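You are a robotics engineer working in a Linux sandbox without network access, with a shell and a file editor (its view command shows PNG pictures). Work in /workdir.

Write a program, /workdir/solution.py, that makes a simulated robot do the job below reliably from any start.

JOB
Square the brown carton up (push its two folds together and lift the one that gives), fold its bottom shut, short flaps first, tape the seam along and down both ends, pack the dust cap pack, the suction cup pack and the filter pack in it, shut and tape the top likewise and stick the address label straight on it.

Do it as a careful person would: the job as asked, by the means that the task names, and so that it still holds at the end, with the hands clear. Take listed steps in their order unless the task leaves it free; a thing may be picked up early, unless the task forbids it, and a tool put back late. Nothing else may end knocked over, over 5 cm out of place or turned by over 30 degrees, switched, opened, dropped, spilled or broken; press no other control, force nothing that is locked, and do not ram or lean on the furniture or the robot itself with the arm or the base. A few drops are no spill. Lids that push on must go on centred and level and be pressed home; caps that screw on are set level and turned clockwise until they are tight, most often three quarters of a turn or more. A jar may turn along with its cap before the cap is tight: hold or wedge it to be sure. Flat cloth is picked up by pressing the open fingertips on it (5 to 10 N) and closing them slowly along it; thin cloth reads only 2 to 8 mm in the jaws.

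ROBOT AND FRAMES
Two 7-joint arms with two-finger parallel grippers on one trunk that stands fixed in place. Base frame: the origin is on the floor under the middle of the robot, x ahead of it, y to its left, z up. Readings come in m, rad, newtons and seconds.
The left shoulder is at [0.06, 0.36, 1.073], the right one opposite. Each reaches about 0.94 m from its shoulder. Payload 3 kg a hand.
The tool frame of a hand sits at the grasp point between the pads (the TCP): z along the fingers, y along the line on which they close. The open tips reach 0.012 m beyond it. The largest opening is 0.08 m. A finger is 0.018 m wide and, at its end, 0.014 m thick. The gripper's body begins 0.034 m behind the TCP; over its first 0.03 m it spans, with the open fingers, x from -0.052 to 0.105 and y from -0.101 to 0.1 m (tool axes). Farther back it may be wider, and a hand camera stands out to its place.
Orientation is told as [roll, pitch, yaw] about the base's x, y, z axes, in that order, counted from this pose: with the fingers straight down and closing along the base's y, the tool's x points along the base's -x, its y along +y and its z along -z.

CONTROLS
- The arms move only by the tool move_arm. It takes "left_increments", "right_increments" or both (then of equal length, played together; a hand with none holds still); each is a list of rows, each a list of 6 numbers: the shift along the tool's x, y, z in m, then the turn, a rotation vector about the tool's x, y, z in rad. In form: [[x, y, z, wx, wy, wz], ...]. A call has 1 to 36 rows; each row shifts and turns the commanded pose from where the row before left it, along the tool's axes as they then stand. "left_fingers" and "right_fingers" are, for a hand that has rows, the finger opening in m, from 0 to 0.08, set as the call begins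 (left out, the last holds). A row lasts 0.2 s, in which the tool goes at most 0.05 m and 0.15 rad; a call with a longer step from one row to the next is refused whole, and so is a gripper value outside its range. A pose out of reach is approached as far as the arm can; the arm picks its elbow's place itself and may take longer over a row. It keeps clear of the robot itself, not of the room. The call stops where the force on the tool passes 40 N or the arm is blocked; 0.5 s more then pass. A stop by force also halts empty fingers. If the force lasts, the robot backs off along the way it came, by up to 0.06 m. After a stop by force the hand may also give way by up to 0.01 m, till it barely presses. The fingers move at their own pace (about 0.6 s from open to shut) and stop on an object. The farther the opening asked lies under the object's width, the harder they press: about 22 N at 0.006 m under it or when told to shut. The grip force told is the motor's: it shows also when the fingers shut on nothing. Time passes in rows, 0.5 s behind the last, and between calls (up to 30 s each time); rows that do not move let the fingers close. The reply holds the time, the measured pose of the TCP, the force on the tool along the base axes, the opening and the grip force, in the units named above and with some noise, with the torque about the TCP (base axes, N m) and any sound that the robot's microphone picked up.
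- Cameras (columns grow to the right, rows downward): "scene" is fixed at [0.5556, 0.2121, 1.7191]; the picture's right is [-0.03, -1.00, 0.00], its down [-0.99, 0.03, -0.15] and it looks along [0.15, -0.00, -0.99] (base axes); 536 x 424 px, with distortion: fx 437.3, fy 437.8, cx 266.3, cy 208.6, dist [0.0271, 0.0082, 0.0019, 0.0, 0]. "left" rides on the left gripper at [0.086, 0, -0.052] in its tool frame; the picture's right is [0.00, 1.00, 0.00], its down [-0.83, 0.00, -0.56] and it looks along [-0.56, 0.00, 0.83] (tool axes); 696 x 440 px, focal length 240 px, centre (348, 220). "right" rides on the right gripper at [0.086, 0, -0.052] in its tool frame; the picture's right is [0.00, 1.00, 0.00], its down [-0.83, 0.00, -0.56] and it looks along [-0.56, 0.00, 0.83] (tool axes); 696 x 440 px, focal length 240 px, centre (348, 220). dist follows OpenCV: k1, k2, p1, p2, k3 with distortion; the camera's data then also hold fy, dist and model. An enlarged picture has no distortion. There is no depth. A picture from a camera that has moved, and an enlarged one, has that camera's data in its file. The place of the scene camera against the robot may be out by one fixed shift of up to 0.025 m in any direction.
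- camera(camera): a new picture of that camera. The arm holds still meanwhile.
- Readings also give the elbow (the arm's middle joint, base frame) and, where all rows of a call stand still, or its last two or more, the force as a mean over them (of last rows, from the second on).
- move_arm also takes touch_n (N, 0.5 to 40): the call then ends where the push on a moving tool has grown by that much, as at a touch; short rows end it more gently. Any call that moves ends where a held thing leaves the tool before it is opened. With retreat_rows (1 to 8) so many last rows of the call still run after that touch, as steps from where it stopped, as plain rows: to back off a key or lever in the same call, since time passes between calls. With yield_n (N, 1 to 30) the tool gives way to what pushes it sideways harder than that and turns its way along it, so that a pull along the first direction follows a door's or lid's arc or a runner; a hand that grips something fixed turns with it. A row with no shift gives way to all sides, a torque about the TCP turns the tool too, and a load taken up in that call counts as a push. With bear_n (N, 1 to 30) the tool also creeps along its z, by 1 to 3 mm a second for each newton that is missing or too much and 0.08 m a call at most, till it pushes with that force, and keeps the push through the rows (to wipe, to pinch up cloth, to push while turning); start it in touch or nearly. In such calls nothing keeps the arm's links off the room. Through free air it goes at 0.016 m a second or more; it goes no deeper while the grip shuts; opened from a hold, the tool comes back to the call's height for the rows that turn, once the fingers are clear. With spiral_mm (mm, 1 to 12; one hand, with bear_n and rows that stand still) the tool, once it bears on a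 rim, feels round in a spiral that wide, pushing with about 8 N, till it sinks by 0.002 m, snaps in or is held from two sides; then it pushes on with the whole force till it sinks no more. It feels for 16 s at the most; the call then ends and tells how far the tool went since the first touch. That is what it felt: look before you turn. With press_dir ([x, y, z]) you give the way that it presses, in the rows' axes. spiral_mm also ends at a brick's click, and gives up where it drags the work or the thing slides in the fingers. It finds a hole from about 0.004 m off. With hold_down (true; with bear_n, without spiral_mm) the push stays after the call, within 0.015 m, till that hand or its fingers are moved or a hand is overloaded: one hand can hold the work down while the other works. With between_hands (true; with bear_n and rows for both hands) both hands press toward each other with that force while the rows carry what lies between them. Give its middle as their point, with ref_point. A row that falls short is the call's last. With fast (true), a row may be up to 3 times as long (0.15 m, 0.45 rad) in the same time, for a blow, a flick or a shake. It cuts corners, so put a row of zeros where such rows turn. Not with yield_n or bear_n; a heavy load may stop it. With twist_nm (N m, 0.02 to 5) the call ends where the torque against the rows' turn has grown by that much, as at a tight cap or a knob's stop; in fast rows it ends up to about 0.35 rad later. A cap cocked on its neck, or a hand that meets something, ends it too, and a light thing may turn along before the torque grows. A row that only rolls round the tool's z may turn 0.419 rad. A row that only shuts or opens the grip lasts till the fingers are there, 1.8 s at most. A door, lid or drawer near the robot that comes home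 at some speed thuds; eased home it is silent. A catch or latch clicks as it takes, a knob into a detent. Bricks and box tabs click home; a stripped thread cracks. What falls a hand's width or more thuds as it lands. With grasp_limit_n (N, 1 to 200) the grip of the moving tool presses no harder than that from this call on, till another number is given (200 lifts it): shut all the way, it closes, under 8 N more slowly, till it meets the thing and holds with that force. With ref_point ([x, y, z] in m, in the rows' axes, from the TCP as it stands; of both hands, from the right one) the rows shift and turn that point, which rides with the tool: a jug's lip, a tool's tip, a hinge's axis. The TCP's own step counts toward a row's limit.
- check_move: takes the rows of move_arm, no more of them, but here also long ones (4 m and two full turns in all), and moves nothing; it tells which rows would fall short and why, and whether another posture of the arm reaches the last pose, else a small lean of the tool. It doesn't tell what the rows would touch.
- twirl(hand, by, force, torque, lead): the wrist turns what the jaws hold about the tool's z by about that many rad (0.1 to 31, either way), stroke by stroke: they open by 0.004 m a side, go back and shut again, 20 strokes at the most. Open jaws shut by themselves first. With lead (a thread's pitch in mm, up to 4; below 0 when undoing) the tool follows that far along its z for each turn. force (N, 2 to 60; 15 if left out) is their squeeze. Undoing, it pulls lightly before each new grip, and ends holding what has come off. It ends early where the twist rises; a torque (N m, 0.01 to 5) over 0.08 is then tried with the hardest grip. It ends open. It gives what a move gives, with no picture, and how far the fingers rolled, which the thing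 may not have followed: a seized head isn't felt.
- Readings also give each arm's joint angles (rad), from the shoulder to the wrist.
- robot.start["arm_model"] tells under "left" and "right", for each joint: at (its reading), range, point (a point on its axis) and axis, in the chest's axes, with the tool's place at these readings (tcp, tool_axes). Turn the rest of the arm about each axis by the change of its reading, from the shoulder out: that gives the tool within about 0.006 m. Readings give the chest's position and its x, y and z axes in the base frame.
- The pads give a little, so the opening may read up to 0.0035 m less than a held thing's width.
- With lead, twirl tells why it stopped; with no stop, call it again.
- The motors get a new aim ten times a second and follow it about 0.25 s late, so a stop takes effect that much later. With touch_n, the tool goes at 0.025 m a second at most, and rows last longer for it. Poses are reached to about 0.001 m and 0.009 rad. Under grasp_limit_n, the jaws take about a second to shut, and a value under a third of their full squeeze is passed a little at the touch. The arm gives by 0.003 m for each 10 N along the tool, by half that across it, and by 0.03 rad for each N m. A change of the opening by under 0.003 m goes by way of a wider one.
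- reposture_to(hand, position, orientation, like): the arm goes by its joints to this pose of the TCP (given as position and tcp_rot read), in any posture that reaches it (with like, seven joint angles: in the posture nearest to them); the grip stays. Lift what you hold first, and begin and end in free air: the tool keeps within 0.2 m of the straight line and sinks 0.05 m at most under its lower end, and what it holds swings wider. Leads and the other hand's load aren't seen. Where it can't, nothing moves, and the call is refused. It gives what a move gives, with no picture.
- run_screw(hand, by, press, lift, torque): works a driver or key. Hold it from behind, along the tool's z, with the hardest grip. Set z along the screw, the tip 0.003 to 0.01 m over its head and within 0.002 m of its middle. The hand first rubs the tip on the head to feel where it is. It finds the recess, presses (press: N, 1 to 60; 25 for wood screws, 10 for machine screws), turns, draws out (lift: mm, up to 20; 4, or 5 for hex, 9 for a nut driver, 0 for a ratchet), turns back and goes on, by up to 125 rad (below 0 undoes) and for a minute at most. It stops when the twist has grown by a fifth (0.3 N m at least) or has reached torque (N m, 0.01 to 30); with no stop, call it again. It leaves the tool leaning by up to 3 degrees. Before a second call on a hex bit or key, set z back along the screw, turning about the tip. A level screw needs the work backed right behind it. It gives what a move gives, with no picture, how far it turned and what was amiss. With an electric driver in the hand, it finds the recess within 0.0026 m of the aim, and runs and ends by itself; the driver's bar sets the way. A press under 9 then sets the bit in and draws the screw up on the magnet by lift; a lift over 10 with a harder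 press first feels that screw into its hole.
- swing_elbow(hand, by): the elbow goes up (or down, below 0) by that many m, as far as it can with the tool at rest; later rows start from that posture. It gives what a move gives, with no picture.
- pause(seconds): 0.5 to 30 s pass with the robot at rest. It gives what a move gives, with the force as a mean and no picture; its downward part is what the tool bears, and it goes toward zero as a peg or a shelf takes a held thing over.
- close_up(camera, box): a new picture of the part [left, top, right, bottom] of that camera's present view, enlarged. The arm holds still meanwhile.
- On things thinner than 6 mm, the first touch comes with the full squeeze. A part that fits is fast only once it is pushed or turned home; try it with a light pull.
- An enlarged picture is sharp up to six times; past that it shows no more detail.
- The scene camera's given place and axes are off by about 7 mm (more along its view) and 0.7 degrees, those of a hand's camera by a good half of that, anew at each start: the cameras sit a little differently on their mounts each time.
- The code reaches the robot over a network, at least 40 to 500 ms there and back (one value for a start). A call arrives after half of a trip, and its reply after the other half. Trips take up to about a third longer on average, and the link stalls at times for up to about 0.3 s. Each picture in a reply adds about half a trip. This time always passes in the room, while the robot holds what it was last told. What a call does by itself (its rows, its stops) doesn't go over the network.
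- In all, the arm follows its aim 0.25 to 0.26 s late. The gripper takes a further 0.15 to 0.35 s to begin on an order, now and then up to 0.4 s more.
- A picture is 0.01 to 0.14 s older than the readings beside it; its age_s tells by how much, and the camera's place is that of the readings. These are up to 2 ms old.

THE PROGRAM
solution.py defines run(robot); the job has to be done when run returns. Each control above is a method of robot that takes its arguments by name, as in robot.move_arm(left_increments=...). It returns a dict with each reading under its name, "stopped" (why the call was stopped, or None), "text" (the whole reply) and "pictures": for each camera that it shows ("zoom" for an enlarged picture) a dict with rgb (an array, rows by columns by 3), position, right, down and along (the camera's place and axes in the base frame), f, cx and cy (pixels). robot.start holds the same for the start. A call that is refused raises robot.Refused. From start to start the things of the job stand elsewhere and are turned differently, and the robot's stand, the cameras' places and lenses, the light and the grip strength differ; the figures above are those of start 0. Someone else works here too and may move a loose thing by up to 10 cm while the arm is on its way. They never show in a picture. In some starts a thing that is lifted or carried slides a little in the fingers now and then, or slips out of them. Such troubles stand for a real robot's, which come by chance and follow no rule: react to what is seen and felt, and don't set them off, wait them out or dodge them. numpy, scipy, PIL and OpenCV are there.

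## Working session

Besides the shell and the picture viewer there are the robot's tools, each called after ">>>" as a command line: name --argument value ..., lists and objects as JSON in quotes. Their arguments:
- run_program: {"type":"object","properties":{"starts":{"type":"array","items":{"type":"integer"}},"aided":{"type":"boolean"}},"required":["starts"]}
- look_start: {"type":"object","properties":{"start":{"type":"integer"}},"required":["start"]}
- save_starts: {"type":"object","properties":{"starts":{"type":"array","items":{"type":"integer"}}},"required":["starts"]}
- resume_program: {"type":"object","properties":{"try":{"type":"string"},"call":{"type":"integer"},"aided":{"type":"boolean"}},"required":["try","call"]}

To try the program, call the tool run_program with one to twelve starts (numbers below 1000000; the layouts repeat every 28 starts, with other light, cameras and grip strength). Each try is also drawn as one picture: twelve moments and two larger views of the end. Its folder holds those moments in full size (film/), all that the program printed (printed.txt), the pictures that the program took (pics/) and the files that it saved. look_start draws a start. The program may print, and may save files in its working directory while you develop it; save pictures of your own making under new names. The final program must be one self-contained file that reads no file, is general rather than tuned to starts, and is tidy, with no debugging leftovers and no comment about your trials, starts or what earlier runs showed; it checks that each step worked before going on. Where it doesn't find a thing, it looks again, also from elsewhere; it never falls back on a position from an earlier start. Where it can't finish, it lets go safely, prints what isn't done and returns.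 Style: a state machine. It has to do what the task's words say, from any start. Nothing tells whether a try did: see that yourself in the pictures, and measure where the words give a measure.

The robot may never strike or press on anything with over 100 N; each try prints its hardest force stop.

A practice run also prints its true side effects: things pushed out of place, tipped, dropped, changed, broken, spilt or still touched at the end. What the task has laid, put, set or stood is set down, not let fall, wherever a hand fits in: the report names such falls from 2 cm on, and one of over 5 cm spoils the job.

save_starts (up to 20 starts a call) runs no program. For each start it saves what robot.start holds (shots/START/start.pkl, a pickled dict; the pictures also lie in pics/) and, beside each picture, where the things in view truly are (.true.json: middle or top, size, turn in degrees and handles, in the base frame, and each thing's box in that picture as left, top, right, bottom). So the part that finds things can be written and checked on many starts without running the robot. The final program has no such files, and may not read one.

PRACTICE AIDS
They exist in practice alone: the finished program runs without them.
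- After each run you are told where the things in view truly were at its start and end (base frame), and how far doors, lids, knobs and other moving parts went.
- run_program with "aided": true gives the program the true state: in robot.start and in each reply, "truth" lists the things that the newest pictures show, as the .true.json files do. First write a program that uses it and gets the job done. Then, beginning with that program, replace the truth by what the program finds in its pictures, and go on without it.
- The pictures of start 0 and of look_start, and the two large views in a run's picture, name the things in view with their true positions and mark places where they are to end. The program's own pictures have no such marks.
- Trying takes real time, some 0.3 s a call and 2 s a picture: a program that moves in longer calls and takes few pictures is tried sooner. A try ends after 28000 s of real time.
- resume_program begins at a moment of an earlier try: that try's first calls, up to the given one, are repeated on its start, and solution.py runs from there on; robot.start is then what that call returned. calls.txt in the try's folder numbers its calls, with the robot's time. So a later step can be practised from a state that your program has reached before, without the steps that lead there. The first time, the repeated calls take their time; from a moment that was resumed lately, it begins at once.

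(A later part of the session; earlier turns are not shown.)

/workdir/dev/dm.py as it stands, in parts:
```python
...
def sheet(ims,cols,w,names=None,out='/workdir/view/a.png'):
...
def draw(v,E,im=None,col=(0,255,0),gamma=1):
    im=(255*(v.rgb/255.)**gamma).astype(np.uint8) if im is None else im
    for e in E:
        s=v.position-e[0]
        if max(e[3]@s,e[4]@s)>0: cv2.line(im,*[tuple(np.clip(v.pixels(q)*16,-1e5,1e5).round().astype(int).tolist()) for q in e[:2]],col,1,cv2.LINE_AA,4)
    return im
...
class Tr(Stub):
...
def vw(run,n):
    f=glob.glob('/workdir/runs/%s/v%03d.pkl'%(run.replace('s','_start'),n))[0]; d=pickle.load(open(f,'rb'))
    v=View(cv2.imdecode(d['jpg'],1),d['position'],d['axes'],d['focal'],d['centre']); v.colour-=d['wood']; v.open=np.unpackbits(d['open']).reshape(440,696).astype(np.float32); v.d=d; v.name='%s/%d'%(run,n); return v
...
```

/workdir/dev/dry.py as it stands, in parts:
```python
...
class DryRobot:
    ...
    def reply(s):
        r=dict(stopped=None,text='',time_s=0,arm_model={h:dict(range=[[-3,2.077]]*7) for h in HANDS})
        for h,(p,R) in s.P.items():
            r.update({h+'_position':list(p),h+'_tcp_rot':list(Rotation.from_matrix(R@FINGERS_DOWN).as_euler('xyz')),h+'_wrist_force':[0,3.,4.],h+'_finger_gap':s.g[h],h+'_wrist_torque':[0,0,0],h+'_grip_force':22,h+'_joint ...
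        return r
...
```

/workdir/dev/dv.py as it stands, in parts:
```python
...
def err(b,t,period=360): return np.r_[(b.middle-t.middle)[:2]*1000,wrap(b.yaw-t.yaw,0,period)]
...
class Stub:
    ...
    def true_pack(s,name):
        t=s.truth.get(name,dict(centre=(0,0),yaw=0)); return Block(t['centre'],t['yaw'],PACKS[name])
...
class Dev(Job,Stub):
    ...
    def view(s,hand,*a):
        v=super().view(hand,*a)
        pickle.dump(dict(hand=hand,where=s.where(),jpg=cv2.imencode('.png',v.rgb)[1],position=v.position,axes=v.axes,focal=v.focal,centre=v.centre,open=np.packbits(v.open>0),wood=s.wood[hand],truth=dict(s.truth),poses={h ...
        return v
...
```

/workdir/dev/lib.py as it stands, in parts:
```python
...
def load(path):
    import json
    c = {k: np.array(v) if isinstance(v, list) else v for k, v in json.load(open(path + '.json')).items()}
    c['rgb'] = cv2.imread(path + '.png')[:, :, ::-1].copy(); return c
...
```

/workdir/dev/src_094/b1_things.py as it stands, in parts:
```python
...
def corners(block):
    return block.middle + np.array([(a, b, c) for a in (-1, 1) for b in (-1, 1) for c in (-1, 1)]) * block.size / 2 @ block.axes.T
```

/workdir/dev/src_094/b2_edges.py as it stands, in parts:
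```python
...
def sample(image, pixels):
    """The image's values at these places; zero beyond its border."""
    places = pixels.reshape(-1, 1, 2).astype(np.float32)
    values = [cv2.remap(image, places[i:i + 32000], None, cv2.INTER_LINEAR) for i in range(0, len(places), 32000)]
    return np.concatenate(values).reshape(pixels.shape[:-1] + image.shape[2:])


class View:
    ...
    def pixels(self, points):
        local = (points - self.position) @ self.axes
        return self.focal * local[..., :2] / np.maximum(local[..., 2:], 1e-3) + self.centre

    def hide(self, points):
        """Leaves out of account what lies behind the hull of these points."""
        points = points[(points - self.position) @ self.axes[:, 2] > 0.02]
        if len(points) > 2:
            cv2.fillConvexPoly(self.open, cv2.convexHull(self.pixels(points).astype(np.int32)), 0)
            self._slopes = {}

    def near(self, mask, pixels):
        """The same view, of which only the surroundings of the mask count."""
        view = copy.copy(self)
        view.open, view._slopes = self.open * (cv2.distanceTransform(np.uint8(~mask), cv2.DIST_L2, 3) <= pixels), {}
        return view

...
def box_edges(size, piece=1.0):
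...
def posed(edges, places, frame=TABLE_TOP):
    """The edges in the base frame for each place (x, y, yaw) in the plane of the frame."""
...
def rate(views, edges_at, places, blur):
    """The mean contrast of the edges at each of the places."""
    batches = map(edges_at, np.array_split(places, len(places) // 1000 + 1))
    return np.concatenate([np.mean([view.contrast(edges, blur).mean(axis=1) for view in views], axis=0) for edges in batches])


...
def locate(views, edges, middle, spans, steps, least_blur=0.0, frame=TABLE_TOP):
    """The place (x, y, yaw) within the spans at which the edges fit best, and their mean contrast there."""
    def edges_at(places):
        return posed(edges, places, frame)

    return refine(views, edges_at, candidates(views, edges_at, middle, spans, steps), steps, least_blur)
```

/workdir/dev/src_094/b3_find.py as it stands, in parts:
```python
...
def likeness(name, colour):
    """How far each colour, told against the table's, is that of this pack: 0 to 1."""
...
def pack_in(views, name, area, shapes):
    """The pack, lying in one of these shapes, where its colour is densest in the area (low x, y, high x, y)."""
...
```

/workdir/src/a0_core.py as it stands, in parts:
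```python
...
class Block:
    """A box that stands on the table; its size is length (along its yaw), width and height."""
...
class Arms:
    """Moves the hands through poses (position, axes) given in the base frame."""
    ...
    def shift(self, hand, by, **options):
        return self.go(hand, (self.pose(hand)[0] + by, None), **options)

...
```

```bash
cd /workdir; cat src/b2_edges.py; sed -n '/^def likeness/,/^def mount_error/p' src/b3_find.py; cat dev/dm.py
```

```text
# ---------------------------------------------------------------- fitting edges to pictures

# Colours are told on a log scale: lightness, red over green, green over blue.
COLOUR_AXES = np.array([[1 / 3, 1 / 3, 1 / 3], [1.5, -1.5, 0], [0, 1.5, -1.5]], np.float32)
ANY, LIGHTER, DARKER, REDDER, YELLOWER = np.zeros(3), X, -X, Y, Z
WHITER = LIGHTER / 4 - YELLOWER / 2
CAMERA = vec(0.086, 0, -0.052)
CAMERA_AXES = np.column_stack([Y, vec(-0.827, 0, -0.5625), vec(-0.5625, 0, 0.827)])
PICTURE = vec(696, 440)
TABLE_TOP = TABLE * Z, np.eye(3)


def sample(image, pixels):
    """The image's values at these places; zero beyond its border."""
    places = pixels.reshape(-1, 1, 2).astype(np.float32)
    values = [cv2.remap(image, places[i:i + 32000], None, cv2.INTER_LINEAR) for i in range(0, len(places), 32000)]
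    return np.concatenate(values).reshape(pixels.shape[:-1] + image.shape[2:])


class View:
    """A hand camera's picture."""

    def __init__(self, rgb, position, axes, focal, centre):
        self.rgb, self.position, self.axes, self.focal, self.centre = rgb, position, axes, focal, centre
        self.colour = np.log(rgb.astype(np.float32) + 12) @ COLOUR_AXES.T
        self.open = np.ones(rgb.shape[:2], np.float32)
        self._slopes = {}

    def pixels(self, points):
        local = (points - self.position) @ self.axes
        return self.focal * local[..., :2] / np.maximum(local[..., 2:], 1e-3) + self.centre

    def hide(self, points):
        """Leaves out of account what lies behind the hull of these points."""
        points = points[(points - self.position) @ self.axes[:, 2] > 0.02]
        if len(points) > 2:
            cv2.fillConvexPoly(self.open, cv2.convexHull(self.pixels(points).astype(np.int32)), 0)
            self._slopes = {}

    def near(self, mask, pixels):
        """The same view, of which only the surroundings of the mask count."""
        view = copy.copy(self)
        view.open, view._slopes = self.open * (cv2.distanceTransform(np.uint8(~mask), cv2.DIST_L2, 3) <= pixels), {}
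        return view

    def slopes(self, blur):
        """The change of colour along the rows and down the columns, scaled so that a step shows by its height."""
        blur = 2 ** (round(2 * math.log2(max(blur, 1))) / 2)
        if blur not in self._slopes:
            smooth = cv2.GaussianBlur(self.colour, (0, 0), blur)
            self._slopes[blur] = [np.gradient(smooth, axis=axis) * self.open[..., None] * (2.5 * blur) for axis in (1, 0)]
        return self._slopes[blur]

    def contrast(self, edges, blur):
        """How clearly each edge shows when the picture is blurred by that many metres, from -1 to 1."""
        start, end, tint, face, other_face = np.moveaxis(edges, -2, 0)
        first, last, sight = self.pixels(start), self.pixels(end), self.position - start
        pixels = first[..., None, :] + (last - first)[..., None, :] * (np.arange(0.5, 6)[:, None] / 6)
        run = (last - first) / (np.linalg.norm(last - first, axis=-1, keepdims=True) + 1)
        depth = max(0.05, -np.mean(sight @ self.axes[:, 2]))
        right, below = (sample(slope, pixels).mean(axis=-2) for slope in self.slopes(blur * self.focal / depth))
        step = right * run[..., 1:] - below * run[..., :1]
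        step = np.where(tint.any(axis=-1), (step * tint).sum(axis=-1), np.linalg.norm(step, axis=-1))
        return step / (abs(step) + 0.25) * (np.maximum((face * sight).sum(axis=-1), (other_face * sight).sum(axis=-1)) > 0)


def edge(start, end, tint=ANY, faces=(Z, Z), piece=1.0):
    """A straight edge between two faces, cut into pieces. Its left side has this tint compared with its right."""
    marks = np.linspace(start, end, math.ceil(np.linalg.norm(np.subtract(end, start)) / piece) + 1)
    return np.array([(a, b, tint, *faces) for a, b in zip(marks, marks[1:])], float)


def ring(points, tint, **options):
    """The edges of a flat patch whose corners are given anticlockwise."""
    return np.vstack([edge(a, b, tint, **options) for a, b in zip(points, np.roll(points, -1, axis=0))])


def rectangle(along, across, height):
    return [(along[i], across[j], height) for i, j in ((0, 0), (1, 0), (1, 1), (0, 1))]


def box_edges(size, piece=1.0):
    half, edges = vec(*size) / 2, []
    for run, first, second in ((X, Y, Z), (Y, Z, X), (Z, X, Y)):
        for faces in ((a * first, b * second) for a in (-1, 1) for b in (-1, 1)):
            middle = (faces[0] + faces[1] + Z) * half
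            edges.append(edge(middle - run * half, middle + run * half, ANY, faces, piece))
    return np.vstack(edges)


def posed(edges, places, frame=TABLE_TOP):
    """The edges in the base frame for each place (x, y, yaw) in the plane of the frame."""
    turns = frame[1] @ Rotation.from_euler('z', places[:, 2:3], degrees=True).as_matrix()
    moved = (edges.reshape(-1, 5 * edges.shape[-3], 3) @ turns.transpose(0, 2, 1)).reshape(len(places), -1, 5, 3)
    moved[:, :, :2] += (frame[0] + places[:, :2] @ frame[1].T[:2])[:, None, None]
    moved[:, :, 2] = edges[..., 2, :]
    return moved


def grid(middle, spans, steps):
    ranges = [m + step * np.arange(-round(span / step), round(span / step) + 1) for m, span, step in zip(middle, spans, steps)]
    return np.stack(np.meshgrid(*ranges), axis=-1).reshape(-1, len(ranges))


def rate(views, edges_at, places, blur):
    """The mean contrast of the edges at each of the places."""
    batches = map(edges_at, np.array_split(places, len(places) // 1000 + 1))
    return np.concatenate([np.mean([view.contrast(edges, blur).mean(axis=1) for view in views], axis=0) for edges in batches])


def candidates(views, edges_at, middle, spans, steps, count=12):
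    """The best places of a grid that lie apart from each other."""
    places, best = grid(middle, spans, steps), []
    scores = rate(views, edges_at, places, 0.55 * steps[0])
    for _ in range(count):
        best.append(places[scores.argmax()])
        scores[(abs(places - best[-1]) < 1.5 * vec(*steps)).all(axis=1)] = -1
    return np.array(best)


def refine(views, edges_at, places, steps, least_blur=0.0):
    """Climbs from these places in ever finer steps; returns the best place and its mean contrast."""
    steps = vec(*steps)
    while steps[0] > 0.0003:
        steps = steps / 1.6
        for _ in range(2):
            tried = places[:, None] + grid(0 * steps, steps, steps)
            blur = max(least_blur, 0.8 * steps[0])
            scores = rate(views, edges_at, tried.reshape(-1, len(steps)), blur).reshape(len(places), -1)
            places, scores = tried[np.arange(len(places)), scores.argmax(axis=1)], scores.max(axis=1)
        places = places[np.argsort(-scores)[:max(3, len(places) // 2)]]
    return places[0], scores.max()


def locate(views, edges, middle, spans, steps, least_blur=0.0, frame=TABLE_TOP):
    """The place (x, y, yaw) within the spans at which the edges fit best, and their mean contrast there."""
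    def edges_at(places):
        return posed(edges, places, frame)

    return refine(views, edges_at, candidates(views, edges_at, middle, spans, steps), steps, least_blur)
def likeness(name, colour):
    """How far each colour, told against the table's, is that of this pack: 0 to 1."""
    red, yellow = colour[..., 1], colour[..., 2]
    margin = {'dust cap pack': np.minimum(red - 1.5 * yellow - 0.35, red + 0.1),
              'suction cup pack': np.minimum(red - 0.15, yellow - 0.1),
              'filter pack': -red - yellow - 0.85}[name]
    return np.clip(margin / 0.3, 0, 1)


def pack_in(views, name, area, shapes):
    """The pack, lying in one of these shapes, where its colour is densest in the area (low x, y, high x, y)."""
    points = np.stack(np.meshgrid(*[np.arange(area[i], area[i + 2], 0.005) for i in (0, 1)], [TABLE + 0.025]), axis=-1)[:, :, 0]
    votes = np.mean([sample(likeness(name, view.colour) * view.open, view.pixels(points)) for view in views], axis=0)
    votes = cv2.GaussianBlur(votes, (0, 0), 4, borderType=cv2.BORDER_CONSTANT)
    x, y, _ = points.reshape(-1, 3)[votes.argmax()]
    views = [view.near(likeness(name, view.colour) > 0.5, 0.012 * view.focal / np.linalg.norm(view.position - (x, y, TABLE)))
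             for view in views]
    fits = [(*locate(views, box_edges(shape), (x, y, 0), (0.024, 0.024, 90), (0.004, 0.004, 6), 0.0005 * len(views)), shape) for shape in shapes]
    place, contrast, shape = max(fits, key=lambda fit: fit[1])
    return Block(place, place[2], shape), contrast, votes.max()


def hold_in(view, pose, edges, spans):
    """How a held thing lies between the fingers, from its edges as they lie in the tool frame when it has not moved."""
    edges = edges.copy()
    edges[:, [0, 1, 3, 4]] = edges[:, [0, 1, 3, 4]][..., [2, 0, 1]]
    (z, x, angle), contrast = locate([view], edges, (0, 0, 0), spans, (0.002, 0.002, 2), frame=(pose[0], pose[1][:, [2, 0, 1]]))
    return Hold((x, 0, z), angle), contrast


def tape_shows(views, point, across):
    """Whether the tape covers this point of a face: it is yellower than the card on both sides of it, or it gleams."""
    def colour(view, offsets):
        return np.median(sample(view.colour, view.pixels(point + np.outer(offsets, across))), axis=0)

    steps = [colour(view, np.linspace(-0.014, 0.014, 15)) - (colour(view, -BESIDE_TAPE) + colour(view, BESIDE_TAPE)) / 2 for view in views]
    return any(step[2] > 0.15 or step[0] > 0.25 for step in steps)


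def handle_in(view, pose):
    """How the tape gun lies in the fingers: the nearer its red handle is to the camera, the wider it looks.

    A gun that has swung far comes to rest with its handle against the camera."""
    _, patches = cv2.connectedComponents(np.uint8(likeness('dust cap pack', view.colour) > 0.5))
    middle = patches[100:300, 330:366]
    if np.mean(middle > 0) < 0.5:
        return None
    handle = patches == np.bincount(middle[middle > 0]).argmax()
    if handle[:280].sum(axis=1).max() > 280:
        return Hold(turn=20)
    change = np.linalg.norm(np.gradient(cv2.blur(view.rgb.astype(np.float32), (1, 7)), axis=1), axis=2) ** 2

    def border(row, column):
        columns = np.arange(column - 4, column + 5).clip(0, change.shape[1] - 1)
        return np.average(columns, weights=change[row, columns] + 1e-6)

    def ray(column, row):
        return pose[1].T @ view.axes @ vec(*(vec(column, row) - view.centre) / view.focal, 1)

    camera, points = pose[1].T @ (view.position - pose[0]), []
    for row in np.flatnonzero(handle[:280].any(axis=1))[5::5]:
        left, right = (border(row, column) for column in np.flatnonzero(handle[row])[[0, -1]])
        points.append(camera + ray((left + right) / 2, row) * view.focal * HANDLE_WIDTH / max(right - left, 1))
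    x, _, z = np.transpose(points)
    slope = theilslopes(z, x)[0]
    height = np.median(z - slope * x) - HANDLE_RIM
    column = round((left + right) / 2)
    blue = np.log(view.rgb[300:412, column - 10:column + 11, 2].mean(axis=1) + 12)
    end = ray(column, 302 + (blue[:-4] - blue[4:]).argmax())
    end = camera + end * (height + HANDLE_END[2] + slope * camera[0] - camera[2]) / (end[2] - slope * end[0])
    angle = -math.degrees(math.atan(slope))
    return Hold((end - rot(Y, angle) @ HANDLE_END) * (1, 0, 1), angle)
from dv import *
import json, warnings; warnings.simplefilter('ignore')
def mkview(d): return View(d['rgb'],d['position'],d['axes'],d['focal'],d['centre'])
def picview(p): return View(p['rgb'],vec(*p['position']),np.column_stack([p[k] for k in('right','down','along')]),p['f'],vec(p['cx'],p['cy']))
def load(f):
    d=pickle.load(open(f,'rb')); d['views']={k:mkview(v) for k,v in d['views'].items()}; d['f']=f; d['what']=d.get('name'); d['run']=f.split('/')[-2]; d['k']=int(d['run'].split('start')[1]); d['name']=d['run'].replace('_start','s')+'/'+f.split('/')[-1][1:4]; return d
def dumps(tag,pat='0[7-9]*'): return [load(f) for f in sorted(glob.glob('/workdir/runs/%s/d???_%s.pkl'%(pat,tag)))]
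def sheet(ims,cols,w,names=None,out='/workdir/view/a.png'):
    L=[]
    for i,im in enumerate(ims):
        im=np.ascontiguousarray(np.clip(im,0,255).astype(np.uint8)); 
        if im.ndim==2: im=np.dstack([im]*3)
        im=cv2.resize(im,(w,int(im.shape[0]*w/im.shape[1])),interpolation=cv2.INTER_AREA)
        if names: cv2.putText(im,names[i],(4,14),0,0.45,(255,255,0),1)
        L.append(im)
    rows=[]
    for i in range(0,len(L),cols):
        r=L[i:i+cols]; h=max(x.shape[0] for x in r)
        rows.append(np.hstack([np.pad(x,((0,h-x.shape[0]),(0,0),(0,0))) for x in r]+[np.zeros((h,w,3),np.uint8)]*(cols-len(r))))
    cv2.imwrite(out,np.vstack(rows)[:,:,::-1])
def draw(v,E,im=None,col=(0,255,0),gamma=1):
    im=(255*(v.rgb/255.)**gamma).astype(np.uint8) if im is None else im
    for e in E:
        s=v.position-e[0]
        if max(e[3]@s,e[4]@s)>0: cv2.line(im,*[tuple(np.clip(v.pixels(q)*16,-1e5,1e5).round().astype(int).tolist()) for q in e[:2]],col,1,cv2.LINE_AA,4)
    return im
def shots(ks=range(36)):
    for k in ks:
        st=pickle.load(open('/workdir/shots/%d/start.pkl'%k,'rb')); T={}
        for c in ('scene','left','right'):
            j=json.load(open('/workdir/shots/%d/pics/000_%s.true.json'%(k,c)))
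            for t in (j if isinstance(j,list) else j.get('things',j.get('truth'))): T[t['name']]=t
        poses={h:(vec(*st[h+'_position']),Rotation.from_euler('xyz',st[h+'_tcp_rot']).as_matrix()@FINGERS_DOWN) for h in HANDS}
        yield dict(name='sh%d'%k,truth=T,poses=poses,views={h:picview(st['pictures'][h]) for h in HANDS},start=st,k=k)
CAL=pickle.load(open('/workdir/dev/cal.pkl','rb'))
def cal(d,key,h=None):
    h=h or key; v=d['views'][key]
    if d['run']>'080': return v
    e=CAL[d['k'],h]; R=v.axes@CAMERA_AXES.T
    return View(v.rgb,v.position+R@(e[:3]-BIAS),v.axes@rot(Z,e[3]),v.focal,v.centre)
BIAS=vec(0,0,0)
class Tr(Stub):
    def __init__(s,d): s.truth=d['truth']; s.packs={}
def ortho(v,b,z,ha,hb,res=.0005):
    A,B=np.meshgrid(np.arange(-ha,ha,res),np.arange(hb,-hb,-res))
    return sample(v.rgb.astype(np.float32),v.pixels(level(b.middle,z)+A[...,None]*b.along+B[...,None]*b.across))
def ticks(im,ha,hb,res=.0005,step=.02):
    im=np.ascontiguousarray(np.clip(im,0,255).astype(np.uint8))
    for a in np.arange(-.2,.21,step):
        x,y=int(round((a+ha)/res)),int(round((hb-a)/res))
        cv2.putText(im,'%d'%round(a*1000),(x-8,10),0,.3,(0,0,255),1); cv2.putText(im,'%d'%round(a*1000),(0,y+3),0,.3,(0,0,255),1)
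        for b in np.arange(-.2,.21,step): cv2.circle(im,(x,int(round((hb-b)/res))),1,(0,255,0),-1)
    return im
def prep(d,key,h=None,wood=vec(0,.26,.4)):
    h=h or key; v=cal(d,key,h); v.colour=v.colour-wood.astype(np.float32); p,R=d['poses'][h]; g=d['gaps'][h]
    for s in (-1,1): v.hide(p+np.array([(x,s*(g/2+y),z) for x in (-.013,.013) for y,z in ((-.002,.014),(.017,.014),(-.002,-.008),(.04,-.034),(.01,-.034))])@R.T)
    o=[x for x in HANDS if x!=h][0]; P=hand_points(d['poses'][o],d['gaps'][o])
    for part in (P[:len(BODY)],P[len(BODY):]):
        part=part[(part-v.position)@v.axes[:,2]>.03]
        if len(part)>2: v.hide(part)
    return v
def stance(d):
    g=d['guess'].stance
    if isinstance(g,Stance): return g
    n=int(d['name'][-3:]); L=[s for s in (TUBE,UPENDED,UPENDED_SHUT,ON_END,UPRIGHT,UPRIGHT_SHUT) if s[:3]==g]
    return UPRIGHT_WIDE if L[0] is UPRIGHT and n>250 else L[0]

def vw(run,n):
    f=glob.glob('/workdir/runs/%s/v%03d.pkl'%(run.replace('s','_start'),n))[0]; d=pickle.load(open(f,'rb'))
    v=View(cv2.imdecode(d['jpg'],1),d['position'],d['axes'],d['focal'],d['centre']); v.colour-=d['wood']; v.open=np.unpackbits(d['open']).reshape(440,696).astype(np.float32); v.d=d; v.name='%s/%d'%(run,n); return v
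def vws(pat,where):
    out=[]
    for f in sorted(glob.glob('/workdir/runs/%s/log.txt'%pat)):
        for l in open(f):
            w=l.split()
            if len(w)>2 and w[2]=='camera' and re.search(where,w[1]): out.append(vw(f.split('/')[-2].replace('_start','s'),int(w[0][1:])))
    return out
```

```bash
cd /workdir; for s in 100 105 107 23; do echo $s; awk '$2~/raise_elbow/{c=4} c>0{c--; print}' runs/095_start$s/joints.txt | cut -d' ' -f1-11 | grep -v gun_hold | sed 's/[a-z_]*>//g'; done; grep -h REACH runs/095_*/log.txt runs/089_*/log.txt runs/087_*/log.txt | sed -E 's/^#[0-9]+ ([^ ]*) .*REACH \(rows? [0-9, to]*: ([^;]*);.*/\1 \2/' | sort | uniq -c | sort -rn | cut -c1-200 | head -30
```

```text
100
#151 raise_elbow l -1.05 0.44 0.57 1.87 1.54 1.56 0.71 1.33
#152 raise_elbow l -0.78 0.4 0.26 1.87 1.64 1.66 0.71 1.33
#154 lay_tape l -0.43 0.05 0.87 2.9 2.41 1.56 -0.63 1.39
#155 lay_tape l -0.45 0.04 0.85 2.88 2.38 1.54 -0.61 1.39
105
#178 raise_elbow l -0.81 0.44 0.3 1.82 1.61 1.66 0.73 1.33
#179 raise_elbow l -0.81 0.44 0.3 1.82 1.61 1.65 0.73 1.33
#181 lay_tape l -0.5 0.02 0.92 2.9 2.4 1.55 -0.61 1.39
#182 lay_tape l -0.52 0.02 0.9 2.89 2.37 1.54 -0.59 1.39
#415 raise_elbow l -0.94 0.53 0.44 1.91 1.54 1.59 0.57 1.31
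#416 raise_elbow l -0.68 0.49 0.13 1.91 1.64 1.7 0.57 1.31
#418 lay_tape l -0.17 0.37 0.53 2.82 2.31 1.59 -0.87 1.34
#419 lay_tape l -0.18 0.39 0.52 2.8 2.29 1.58 -0.87 1.34
107
#140 raise_elbow l -1.04 0.46 0.57 1.85 1.53 1.56 0.71 1.32
#141 raise_elbow l -0.76 0.41 0.23 1.86 1.64 1.68 0.71 1.33
#143 lay_tape l -0.45 -0.08 0.96 2.95 2.5 1.57 -0.53 1.39
#144 lay_tape l -0.49 -0.02 0.92 2.92 2.43 1.56 -0.58 1.39
23
#140 raise_elbow l -0.86 0.4 0.35 1.87 1.61 1.64 0.71 1.33
#141 raise_elbow l -0.87 0.4 0.35 1.87 1.61 1.64 0.71 1.33
#143 lay_tape l -0.61 -0.02 1.09 2.91 2.46 1.56 -0.57 1.39
#144 lay_tape l -0.65 0.05 1.04 2.89 2.38 1.53 -0.62 1.39
#388 raise_elbow l -0.92 0.56 0.42 1.83 1.52 1.6 0.61 1.3
#389 raise_elbow l -0.65 0.53 0.11 1.83 1.63 1.73 0.61 1.31
#391 lay_tape l -0.17 0.38 0.5 2.82 2.25 1.6 -0.86 1.34
#392 lay_tape l -0.18 0.39 0.47 2.78 2.22 1.58 -0.84 1.34
     12 recover>let_go>set_down joint 1 at its end (1 is at the shoulder)
      4 track>look>travel joint 1 at its end (1 is at the shoulder)
      4 pack>lower_into joint 1 at its end (1 is at the shoulder)
      4 find_pack>come>travel joint 1 at its end (1 is at the shoulder)
      4 fetch_gun>raise_gun the arm would meet the other arm
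      2 take_label_off>take_label joint 6 at its end (1 is at the shoulder)
      1 #416 fetch_gun>raise_gun>raise_elbow swing_elbow L(266 218 106) F(0.1 -0.1 -0.1) g22.2 T-0.01 R(51 -7 64) F(-0.8 -0.3 13.7) g49.7 REACH 1
      1 #415 fetch_gun>raise_gun>raise_elbow swing_elbow L(266 218 106) F(0.0 0.4 -0.5) g22.2 T-0.02 R(51 -7 64) F(0.4 0.0 12.4) g49.7 REACH 1
      1 #389 fetch_gun>raise_gun>raise_elbow swing_elbow L(269 219 113) F(0.0 -0.4 -0.2) g21.8 T-0.05 R(45 -8 64) F(-0.6 -2.3 13.8) g49.5 REACH 1
      1 #388 fetch_gun>raise_gun>raise_elbow swing_elbow L(269 219 113) F(0.7 0.5 0.0) g21.8 T-0.04 R(45 -8 64) F(-1.8 -1.4 13.9) g49.5 REACH 1
      1 #179 fetch_gun>raise_gun>raise_elbow swing_elbow L(269 220 110) F(-0.3 0.4 -0.9) g21.9 T-0.04 R(35 -7 65) F(-0.8 -1.9 12.4) g50.2 REACH 1
      1 #178 fetch_gun>raise_gun>raise_elbow swing_elbow L(269 220 109) F(-0.3 -0.4 0.4) g21.9 T-0.02 R(35 -7 65) F(-0.2 -1.4 12.8) g50.2 REACH 1
      1 #152 fetch_gun>raise_gun>raise_elbow swing_elbow L(269 221 110) F(0.3 -0.2 0.8) g21.9 T-0.04 R(38 -6 64) F(-1.5 -0.7 12.6) g50.6 REACH 1
      1 #151 fetch_gun>raise_gun>raise_elbow swing_elbow L(268 221 111) F(0.1 0.1 -0.3) g21.9 T-0.03 R(38 -6 64) F(-1.6 -2.6 12.5) g50.6 REACH 1
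      1 #141 fetch_gun>raise_gun>raise_elbow swing_elbow L(271 219 110) F(-0.3 1.1 0.3) g21.8 T-0.04 R(39 -10 64) F(-2.7 -1.5 12.7) g49.9 REACH 1
      1 #141 fetch_gun>raise_gun>raise_elbow swing_elbow L(267 219 112) F(0.2 0.6 -0.4) g21.9 T-0.05 R(37 -8 65) F(-0.5 -1.7 12.5) g50.4 REACH 1
      1 #140 fetch_gun>raise_gun>raise_elbow swing_elbow L(272 217 110) F(0.4 0.6 -0.2) g21.8 T-0.05 R(39 -9 64) F(-2.6 -1.5 12.3) g49.9 REACH 1
      1 #140 fetch_gun>raise_gun>raise_elbow swing_elbow L(267 218 112) F(0.1 0.2 1.1) g21.9 T-0.06 R(37 -8 65) F(0.2 -1.5 12.8) g50.4 REACH 1
```

```bash
cd /workdir; cat > /tmp/a.py <<'E'
import sys; sys.path.insert(0,'/workdir/dev')
from dm import *
ims=[]
for n in (335,341,347,353,359):
    v=vw('095s107',n); name='suction cup pack'; t=Tr(v.d).true_pack(name)
    b,c,d=pack_in([v],name,np.r_[t.middle[:2]-.13,t.middle[:2]+.13],[PACKS[name]])
    im=draw(v,posed(box_edges(PACKS[name]),np.array([[*b.middle[:2],b.yaw]]))[0])
    px=v.pixels(t.middle).astype(int); sl=np.s_[max(0,px[1]-90):px[1]+90,px[0]-110:px[0]+110]
    ims+=[im[sl],255*likeness(name,v.colour)[sl]]
    print(n,c,rate([v],lambda p:posed(box_edges(PACKS[name]),p),np.array([[*t.middle[:2],t.yaw]]),.001))
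sheet(ims,4,280)
E
python3 /tmp/a.py
```

```text
335 0.4414975405126614 [0.409]
341 0.2974460440335543 [0.422]
347 0.37609358596163517 [0.405]
353 0.4855548053820231 [0.396]
359 0.3315776168458371 [0.413]
```

View /workdir/view/a.png

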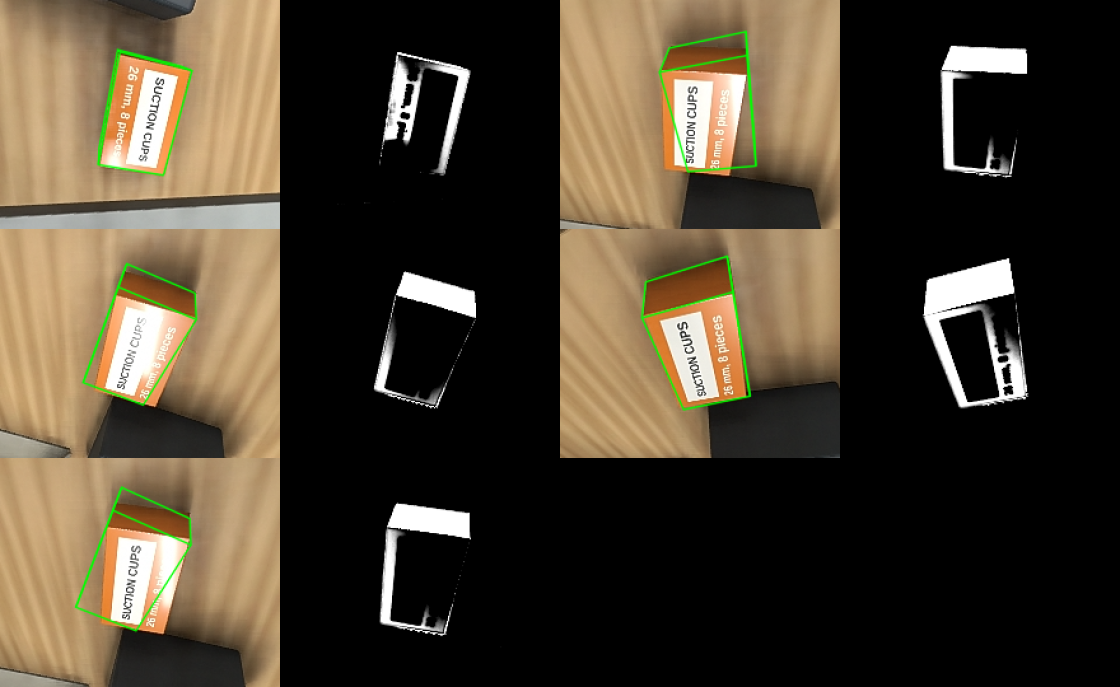

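```bash
cd /workdir; cat > solution.py <<'E'
import sys; sys.path.insert(0,'/workdir/dev')
from dv import *
def run(robot):
    print(robot.start['text'][:1500])
    a=Arms(robot)
    try: a.shift('left',0.1*Z,step=0.02,slack=0.05)
    except Trouble as e: print(e)
    print([l for l in a.reply['text'].split('\n') if 'reach' in l or 'joint' in l])
E
cat > /tmp/a.py <<'E'
import sys; sys.path.insert(0,'/workdir/dev')
from dm import *
import dv
from multiprocessing import Pool
def pack_in2(views, name, area, shapes, span, rim):
    points = np.stack(np.meshgrid(*[np.arange(area[i], area[i + 2], 0.005) for i in (0, 1)], [TABLE + 0.025]), axis=-1)[:, :, 0]
    votes = np.mean([sample(likeness(name, view.colour) * view.open, view.pixels(points)) for view in views], axis=0)
    votes = cv2.GaussianBlur(votes, (0, 0), 4, borderType=cv2.BORDER_CONSTANT)
    x, y, _ = points.reshape(-1, 3)[votes.argmax()]
    views = [view.near(likeness(name, view.colour) > 0.5, rim * view.focal / np.linalg.norm(view.position - (x, y, TABLE))) for view in views]
    fits = [(*locate(views, box_edges(shape), (x, y, 0), (span, span, 90), (0.004, 0.004, 6), 0.0005 * len(views)), shape) for shape in shapes]
    place, contrast, shape = max(fits, key=lambda fit: fit[1])
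    return Block(place, place[2], shape), contrast, votes.max()
J=[]
for f in sorted(glob.glob('/workdir/runs/08[5-9]*/log.txt')+glob.glob('/workdir/runs/095*/log.txt')):
    prev=''
    for l in open(f):
        m=re.match(r'FIT #(\d+) pack_in (.* pack) 1 ',l)
        if m and 'find_pack' in prev: J.append((f.split('/')[-2].replace('_start','s'),int(m[1]),m[2]))
        prev=l
def job(j):
    try: v=vw(j[0],j[1])
    except Exception: return None
    name=j[2]; t=Tr(v.d).true_pack(name)
    if abs(v.d['truth'][name]['centre'][2]-t.middle[2])>.003: return None
    for block in [v.d['gun']]+([v.d['carton'].hull] if v.d['carton'] else []): v.hide(corners(block))
    o=[]
    for span,rim in ((.024,.012),(.04,.012),(.04,.02),(.044,.03)):
        b,c,d=pack_in2([v],name,np.r_[t.middle[:2]-.13,t.middle[:2]+.13],[PACKS[name]],span,rim); e=err(b,t,180); o.append((np.hypot(*e[:2]),abs(e[2]),c,d))
    return j,np.array(o)
with Pool(12) as p: R=[r for r in p.map(job,J) if r]
A=np.array([r[1] for r in R]); bad=(A[...,0]>4)|(A[...,1]>3); print(len(R),bad.sum(0))
for r,b in zip(R,bad):
    if b[1:].any(): print(r[0],r[1].round(2).tolist())
E
nproc; time python3 /tmp/a.py
```

```text
2
158 [20  3  3  2]
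('087s5', 67, 'suction cup pack') [[64.19, 0.96, 0.25, 0.21], [64.36, 0.78, 0.25, 0.21], [64.24, 1.35, 0.25, 0.21], [74.73, 20.7, 0.26, 0.21]]
('089s5', 60, 'suction cup pack') [[64.75, 1.07, 0.25, 0.22], [64.7, 1.04, 0.25, 0.22], [56.28, 26.69, 0.26, 0.22], [56.28, 26.69, 0.27, 0.22]]
('095s107', 293, 'suction cup pack') [[5.24, 6.37, 0.37, 0.23], [1.14, 3.44, 0.4, 0.23], [1.14, 3.44, 0.4, 0.23], [1.47, 0.06, 0.41, 0.23]]
real	1m4.305s
user	1m51.099s
sys	0m15.337s
```

>>> resume_program --try "094_start107" --call 159 --aided true

```text
start 107: the program ran to its end; ended at 377 s after 4 calls; force stops 0; side effects: spares carton back bottom is still touched; spares carton front bottom is still touched; tape gun is still touched; picture: runs/096_start107/film.png
truly, at the start (base frame, m): dust cap pack middle [0.655, -0.074, 0.76], turned 82.0 degrees; brown carton inside top [0.622, 0.31, 0.818], turned -94.0 degrees; suction cup pack middle [0.864, -0.116, 0.758], turned -101.0 degrees; filter pack middle [0.785, -0.115, 0.756], turned 81.0 degrees; address label middle [0.818, 0.03, 0.815], turned -105.0 degrees; brown carton left bottom flap middle [0.584, 0.348, 0.748], turned to 0.0 degrees (shut 90.0, open 0.0); brown carton front bottom flap middle [0.578, 0.313, 0.742], turned to 0.0 degrees (shut 90.0, open 0.0); brown carton left wall middle [0.666, 0.343, 0.748], turned to 2.0 degrees (shut 90.0, open 0.0); brown carton back bottom flap middle [0.569, 0.164, 0.751], turned to 0.0 degrees (shut 90.0, open 0.0); brown carton left top flap middle [0.748, 0.338, 0.748], turned to 0.0 degrees (shut 90.0, open 0.0); brown carton right bottom flap middle [0.57, 0.128, 0.744], turned to -0.0 degrees (shut 90.0, open 0.0); brown carton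 back wall middle [0.655, 0.158, 0.751], turned to 178.0 degrees (shut 90.0, open 0.0); brown carton front top flap middle [0.75, 0.303, 0.742], turned to 0.0 degrees (shut 90.0, open 0.0); label feeder middle [0.843, 0.023, 0.777], turned -105.0 degrees; brown carton right wall middle [0.653, 0.123, 0.744], turned to 2.0 degrees (shut 90.0, open 0.0); brown carton back top flap middle [0.741, 0.153, 0.751], turned to 0.0 degrees (shut 90.0, open 0.0)
truly, at the end (base frame, m): brown carton middle [0.589, 0.266, 0.864], turned -147.0 degrees; dust cap pack middle [0.579, -0.076, 0.76], turned 180.0 degrees; brown carton inside top [0.63, 0.202, 0.906], turned -147.0 degrees; suction cup pack middle [0.864, -0.116, 0.758], turned -101.0 degrees; filter pack middle [0.785, -0.115, 0.756], turned 81.0 degrees; address label middle [0.818, 0.03, 0.815], turned -105.0 degrees; brown carton left bottom flap middle [0.689, 0.242, 0.908], turned to 90.0 degrees (shut 90.0, open 0.0); brown carton back bottom flap middle [0.646, 0.166, 0.912], turned to 90.3 degrees (shut 90.0, open 0.0); brown carton front bottom flap middle [0.609, 0.234, 0.912], turned to 90.3 degrees (shut 90.0, open 0.0); red tape gun middle [0.421, 0.062, 1.064], turned -19.0 degrees; brown carton left wall middle [0.722, 0.261, 0.864], turned to 87.5 degrees (shut 90.0, open 0.0); brown carton back wall middle [0.667, 0.134, 0.864], turned to 92.5 degrees (shut 90.0, open 0.0); brown carton right bottom flap middle [0.567, 0.159, 0.908], turned to 90.0 degrees (shut 90.0, open 0.0); brown carton right wall middle [0.534, 0.139, 0.864], turned to 87.5 degrees (shut 90.0, open 0.0); brown carton left top flap middle [0.722, 0.261, 0.781], turned to 0.0 degrees (shut 90.0, open 0.0); brown carton back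 top flap middle [0.667, 0.133, 0.778], turned to -0.9 degrees (shut 90.0, open 0.0)
truly, parts that move: brown carton left bottom flap turns from 90 (shut) to 0 (open) degrees: 0 at the start, 0 to 115.2 on the way, 90 at the end; brown carton front bottom flap turns from 90 (shut) to 0 (open) degrees: 0 at the start, 0 to 90.3 on the way, 90.3 at the end; brown carton left wall turns from 90 (shut) to 0 (open) degrees: 2 at the start, 2 to 131.1 on the way, 87.5 at the end; brown carton back bottom flap turns from 90 (shut) to 0 (open) degrees: 0 at the start, 0 to 90.3 on the way, 90.3 at the end; brown carton left top flap turns from 90 (shut) to 0 (open) degrees: 0 at the start, 0 to 0 on the way, 0 at the end; brown carton right bottom flap turns from 90 (shut) to 0 (open) degrees: -0 at the start, -0 to 126.5 on the way, 90 at the end; brown carton back wall turns from 90 (shut) to 0 (open) degrees: 178 at the start, 49 to 178 on the way, 92.5 at the end; brown carton front top flap turns from 90 (shut) to 0 (open) degrees: 0 at the start, 0 to 6.8 on the way, 5.2 at the end
time_s: 373.4
left_position: [0.4109, 0.0796, 1.1037]
left_tcp_rot: [-2.011, 1.11, 0.096]
left_wrist_force: [-0.2, 5.9, -6.4]
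left_wrist_torque: [-0.13, 0.04, -0.05]
left_finger_gap: 0.0219
left_grip_force: 30.2
left_joint angles: [-0.241, -0.606, 0.754, 2.957, 2.634, 1.424, 0.251]
left_elbow: [-0.0548, 0.2733, 1.3681]
left hand out of reach, approached as far as the arm can: row 1 (row 1: the arm would meet the other arm; short by 0.013 m and 0.017 rad)
right_position: [0.6617, 0.2152, 0.9279]
right_tcp_rot: [-0.002, -0.818, 1.7]
right_wrist_force: [-0.3, -1.2, 11.5]
right_still pressing with: 13
right_wrist_torque: [-0.01, -0.02, 0.0]
right_finger_gap: 0.0498
right_grip_force: 0.0
right_joint angles: [-1.974, -1.182, 2.169, 1.126, 1.796, 1.258, -1.714]
right_elbow: [0.243, -0.1021, 1.1541]
left joints allow a turn about the tool's z of: [0.0, 0.0]
the right forearm leant on something, up to 7 N
chest position: [-0.0002, -0.0003, 1.0729]
chest axes: [[1.0, 0.0, 0.0002], [0.0, 1.0, 0.0001], [-0.0002, -0.0001, 1.0]]
a pose was out of reach
['left_joint angles: [-0.241, -0.606, 0.754, 2.957, 2.635, 1.424, 0.251]', 'left hand out of reach, approached as far as the arm can: row 1 (row 1: the arm would meet the other arm; short by 0.02 m and 0.0 rad)', 'right_joint angles: [-1.974, -1.182, 2.169, 1.126, 1.796, 1.258, -1.714]', "left joints allow a turn about the tool's z of: [0.0, 0.0]"]
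```

```bash
cd /workdir; cat > /tmp/a.py <<'E'
import glob,re,collections,numpy as np,pickle
C=collections.defaultdict(list)
for f in sorted(glob.glob('runs/08[79]_*/joints.txt')+glob.glob('runs/095_*/joints.txt')):
    L=[l.split() for l in open(f)]; L=[t for t in L if len(t)==20]
    for a,t in zip(L,L[1:]):
        if int(t[0][1:])-int(a[0][1:])>1: print('refused after',f[5:18],*a[:6],*a[11:15])
        if t[1].endswith('travel'):
            for h,o in (('l',3),('r',12)):
                if abs(np.array(t[o:o+7],float)-np.array(a[o:o+7],float)).max()>.05: C[t[1],h].append(abs(float(t[o+2])))
for k,v in sorted(C.items()): print(k,len(v),np.percentile(v,[10,50,90]).round(1))
P=np.array([pickle.load(open(f,'rb'))['right_position'] for f in glob.glob('shots/*/start.pkl')]); print(P.min(0),P.max(0))
E
python3 /tmp/a.py; grep -n "reposture\|travel(\|\.ease(" src/*.py | cut -c1-150
```

```text
('align_carton>withdraw>travel', 'r') 19 [0.  0.  0.4]
('check_label>look_at>travel', 'l') 4 [0.7 0.8 1. ]
('check_label>look_at>travel', 'r') 3 [0.3 0.5 0.5]
('check_label>withdraw>travel', 'r') 13 [0.  0.1 0.3]
('check_tape>missing_tape>travel', 'l') 76 [0.2 0.4 0.7]
('clear_packs>withdraw>travel', 'r') 3 [0.  0.1 0.1]
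('come>withdraw>travel', 'l') 46 [0.4 1.2 1.2]
('come>withdraw>travel', 'r') 60 [0.1 2.3 2.4]
('find_lost_pack>packs_in_carton>travel', 'l') 3 [0.2 0.2 0.2]
('find_pack>come>travel', 'l') 101 [0.1 0.4 1.6]
('find_pack>come>travel', 'r') 47 [0.5 0.8 1. ]
('finish>withdraw>travel', 'l') 13 [0.2 0.3 0.8]
('finish>withdraw>travel', 'r') 13 [0.  0.1 0.3]
('let_go>withdraw>travel', 'l') 26 [0.  0.3 1.2]
('let_go>withdraw>travel', 'r') 7 [0.1 0.1 1. ]
('missing_tape>look_at>travel', 'r') 2 [0.1 0.2 0.3]
('missing_tape>withdraw>travel', 'r') 39 [0.1 0.1 0.2]
('pack>packs_in_carton>travel', 'l') 44 [0.3 1.  2. ]
('search>overview>travel', 'l') 91 [0.1 0.3 0.6]
('search>overview>travel', 'r') 11 [0.4 0.4 0.4]
('stick_label>label_hold>travel', 'l') 15 [0.3 0.4 0.8]
('stick_label>label_hold>travel', 'r') 15 [0.2 0.7 1.2]
('stick_label>lay_label>travel', 'l') 13 [0.3 0.4 0.8]
('survey>overview>travel', 'l') 24 [0.  0.1 0.2]
('survey>overview>travel', 'r') 24 [0.1 0.2 0.7]
('take_label_off>withdraw>travel', 'l') 15 [0.  0.  0.5]
('track>look>travel', 'l') 192 [0.  0.2 0.8]
('track>look>travel', 'r') 15 [0.3 0.8 1. ]
('track>look_at>travel', 'l') 354 [0.1 0.7 2. ]
('track>look_at>travel', 'r') 349 [0.2 0.7 1. ]
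('withdraw>travel', 'r') 3 [0.  0.1 0.1]
[ 0.4052 -0.578   0.9801] [ 0.6895 -0.003   1.0837]
src/a0_core.py:298:    def travel(self, goals, **options):
src/a0_core.py:309:                self.ease(hand)
src/a0_core.py:315:        self.reposture(hand, at_rest(hand), AT_EASE[hand])
src/a0_core.py:324:        self.travel({hand: at_rest(hand) for hand in hands})
src/a0_core.py:329:    def reposture(self, hand, pose, like):
src/a0_core.py:333:            reply = self.call('reposture_to', hand=hand, position=pose[0].tolist(), orientation=turn.tolist(), like=list(like))
src/b4_sight.py:47:        self.travel({hand: (vec(*places[hand][:3]), down(places[hand][3])) for hand in hands}, fingers=0.08)
src/b4_sight.py:54:            self.travel({hand: (vec(*places[hand][:3]), down(places[hand][3]))}, fingers=0.08)
src/b4_sight.py:101:            self.travel({'left': (level(flat.middle - 0.1 * X, 1.02), down())}, fingers=0.08)
src/b4_sight.py:107:        self.travel({hand: (level(carton.hull.at(0, SIDE[hand] * 0.12), TABLE + carton.size[2] + 0.16),
src/b4_sight.py:127:            self.travel({'left': (level(carton.at(way * 0.13), top[2] + 0.06), down(carton.yaw - 90 - way * 90))})
src/c0_moves.py:221:        self.reposture('right', above, POSTURE['right'])
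src/c1_tools.py:36:            self.travel({'left': (level(above[0], 1.0), above[1])}, fingers=0.08)
src/c1_tools.py:37:            self.reposture('left', above, POSTURE['left'])
src/c1_tools.py:189:            self.travel({'right': pose}, fingers=0.056)
src/c1_tools.py:192:                self.reposture('right', high('right', *pose), WRIST_TURNED_OVER)
src/c1_tools.py:193:                self.travel({'right': pose})
src/c1_tools.py:207:        self.travel({'right': (carton.at(-0.074, LABEL_SIDE, 0.172), axes(carton.along * cos(30) - Z * sin(30), -carton.across))})
src/c1_tools.py:208:        self.travel({'left': (carton.at(0.07, LABEL_SIDE, 0.25), down(carton.yaw - 180))}, fingers=0.08)
src/c1_tools.py:225:        self.travel({'left': finger(0.06, 0.08, 0.06)}, fingers=0.002)
src/d0_packs.py:84:            self.travel({hand: pose}, fingers=0.08)
src/e0_job.py:74:            self.ease(hand)
src/e0_job.py:124:        self.travel({'left': (level(self.carton.at(0, 0.12), 1.07), side_axes('left', self.carton.across, -Z, 90))}, fingers=0.08)
```

```bash
cd /workdir; grep -n repost runs/094_start107/calls.txt; python3 - <<'E'
import glob,pickle,numpy as np,sys
sys.path.insert(0,'/workdir/dev')
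P=sorted({(int(f.split('/')[1])%28,*np.round(pickle.load(open(f,'rb'))['right_position'],2).tolist()) for f in glob.glob('shots/*/start.pkl')}); print([p for p in P if p[2]<-.4])
from dm import *
ims=[cv2.imread(f)[600:,640:,::-1] for f in sorted(glob.glob('runs/094_*/film.png')+glob.glob('runs/089_*/film.png'))]
sheet(ims,5,256)
E
```

```text
35:35 53.7 s reposture_to
38:38 61.2 s reposture_to
147:147 344.0 s reposture_to
[(2, 0.43, -0.57, 1.02), (3, 0.43, -0.55, 1.05), (4, 0.43, -0.56, 1.02), (6, 0.43, -0.56, 1.07), (7, 0.43, -0.56, 1.01), (7, 0.43, -0.56, 1.02), (7, 0.43, -0.56, 1.08), (8, 0.44, -0.53, 1.01), (9, 0.43, -0.55, 1.0), (10, 0.43, -0.56, 1.05), (11, 0.43, -0.56, 1.02), (14, 0.43, -0.56, 1.06), (16, 0.42, -0.58, 1.05), (18, 0.43, -0.55, 1.05), (19, 0.42, -0.57, 0.98), (20, 0.43, -0.55, 1.01), (22, 0.43, -0.57, 1.03), (24, 0.43, -0.56, 1.06), (24, 0.43, -0.56, 1.08), (25, 0.44, -0.54, 0.99), (26, 0.43, -0.57, 1.01), (26, 0.43, -0.57, 1.04)]
```

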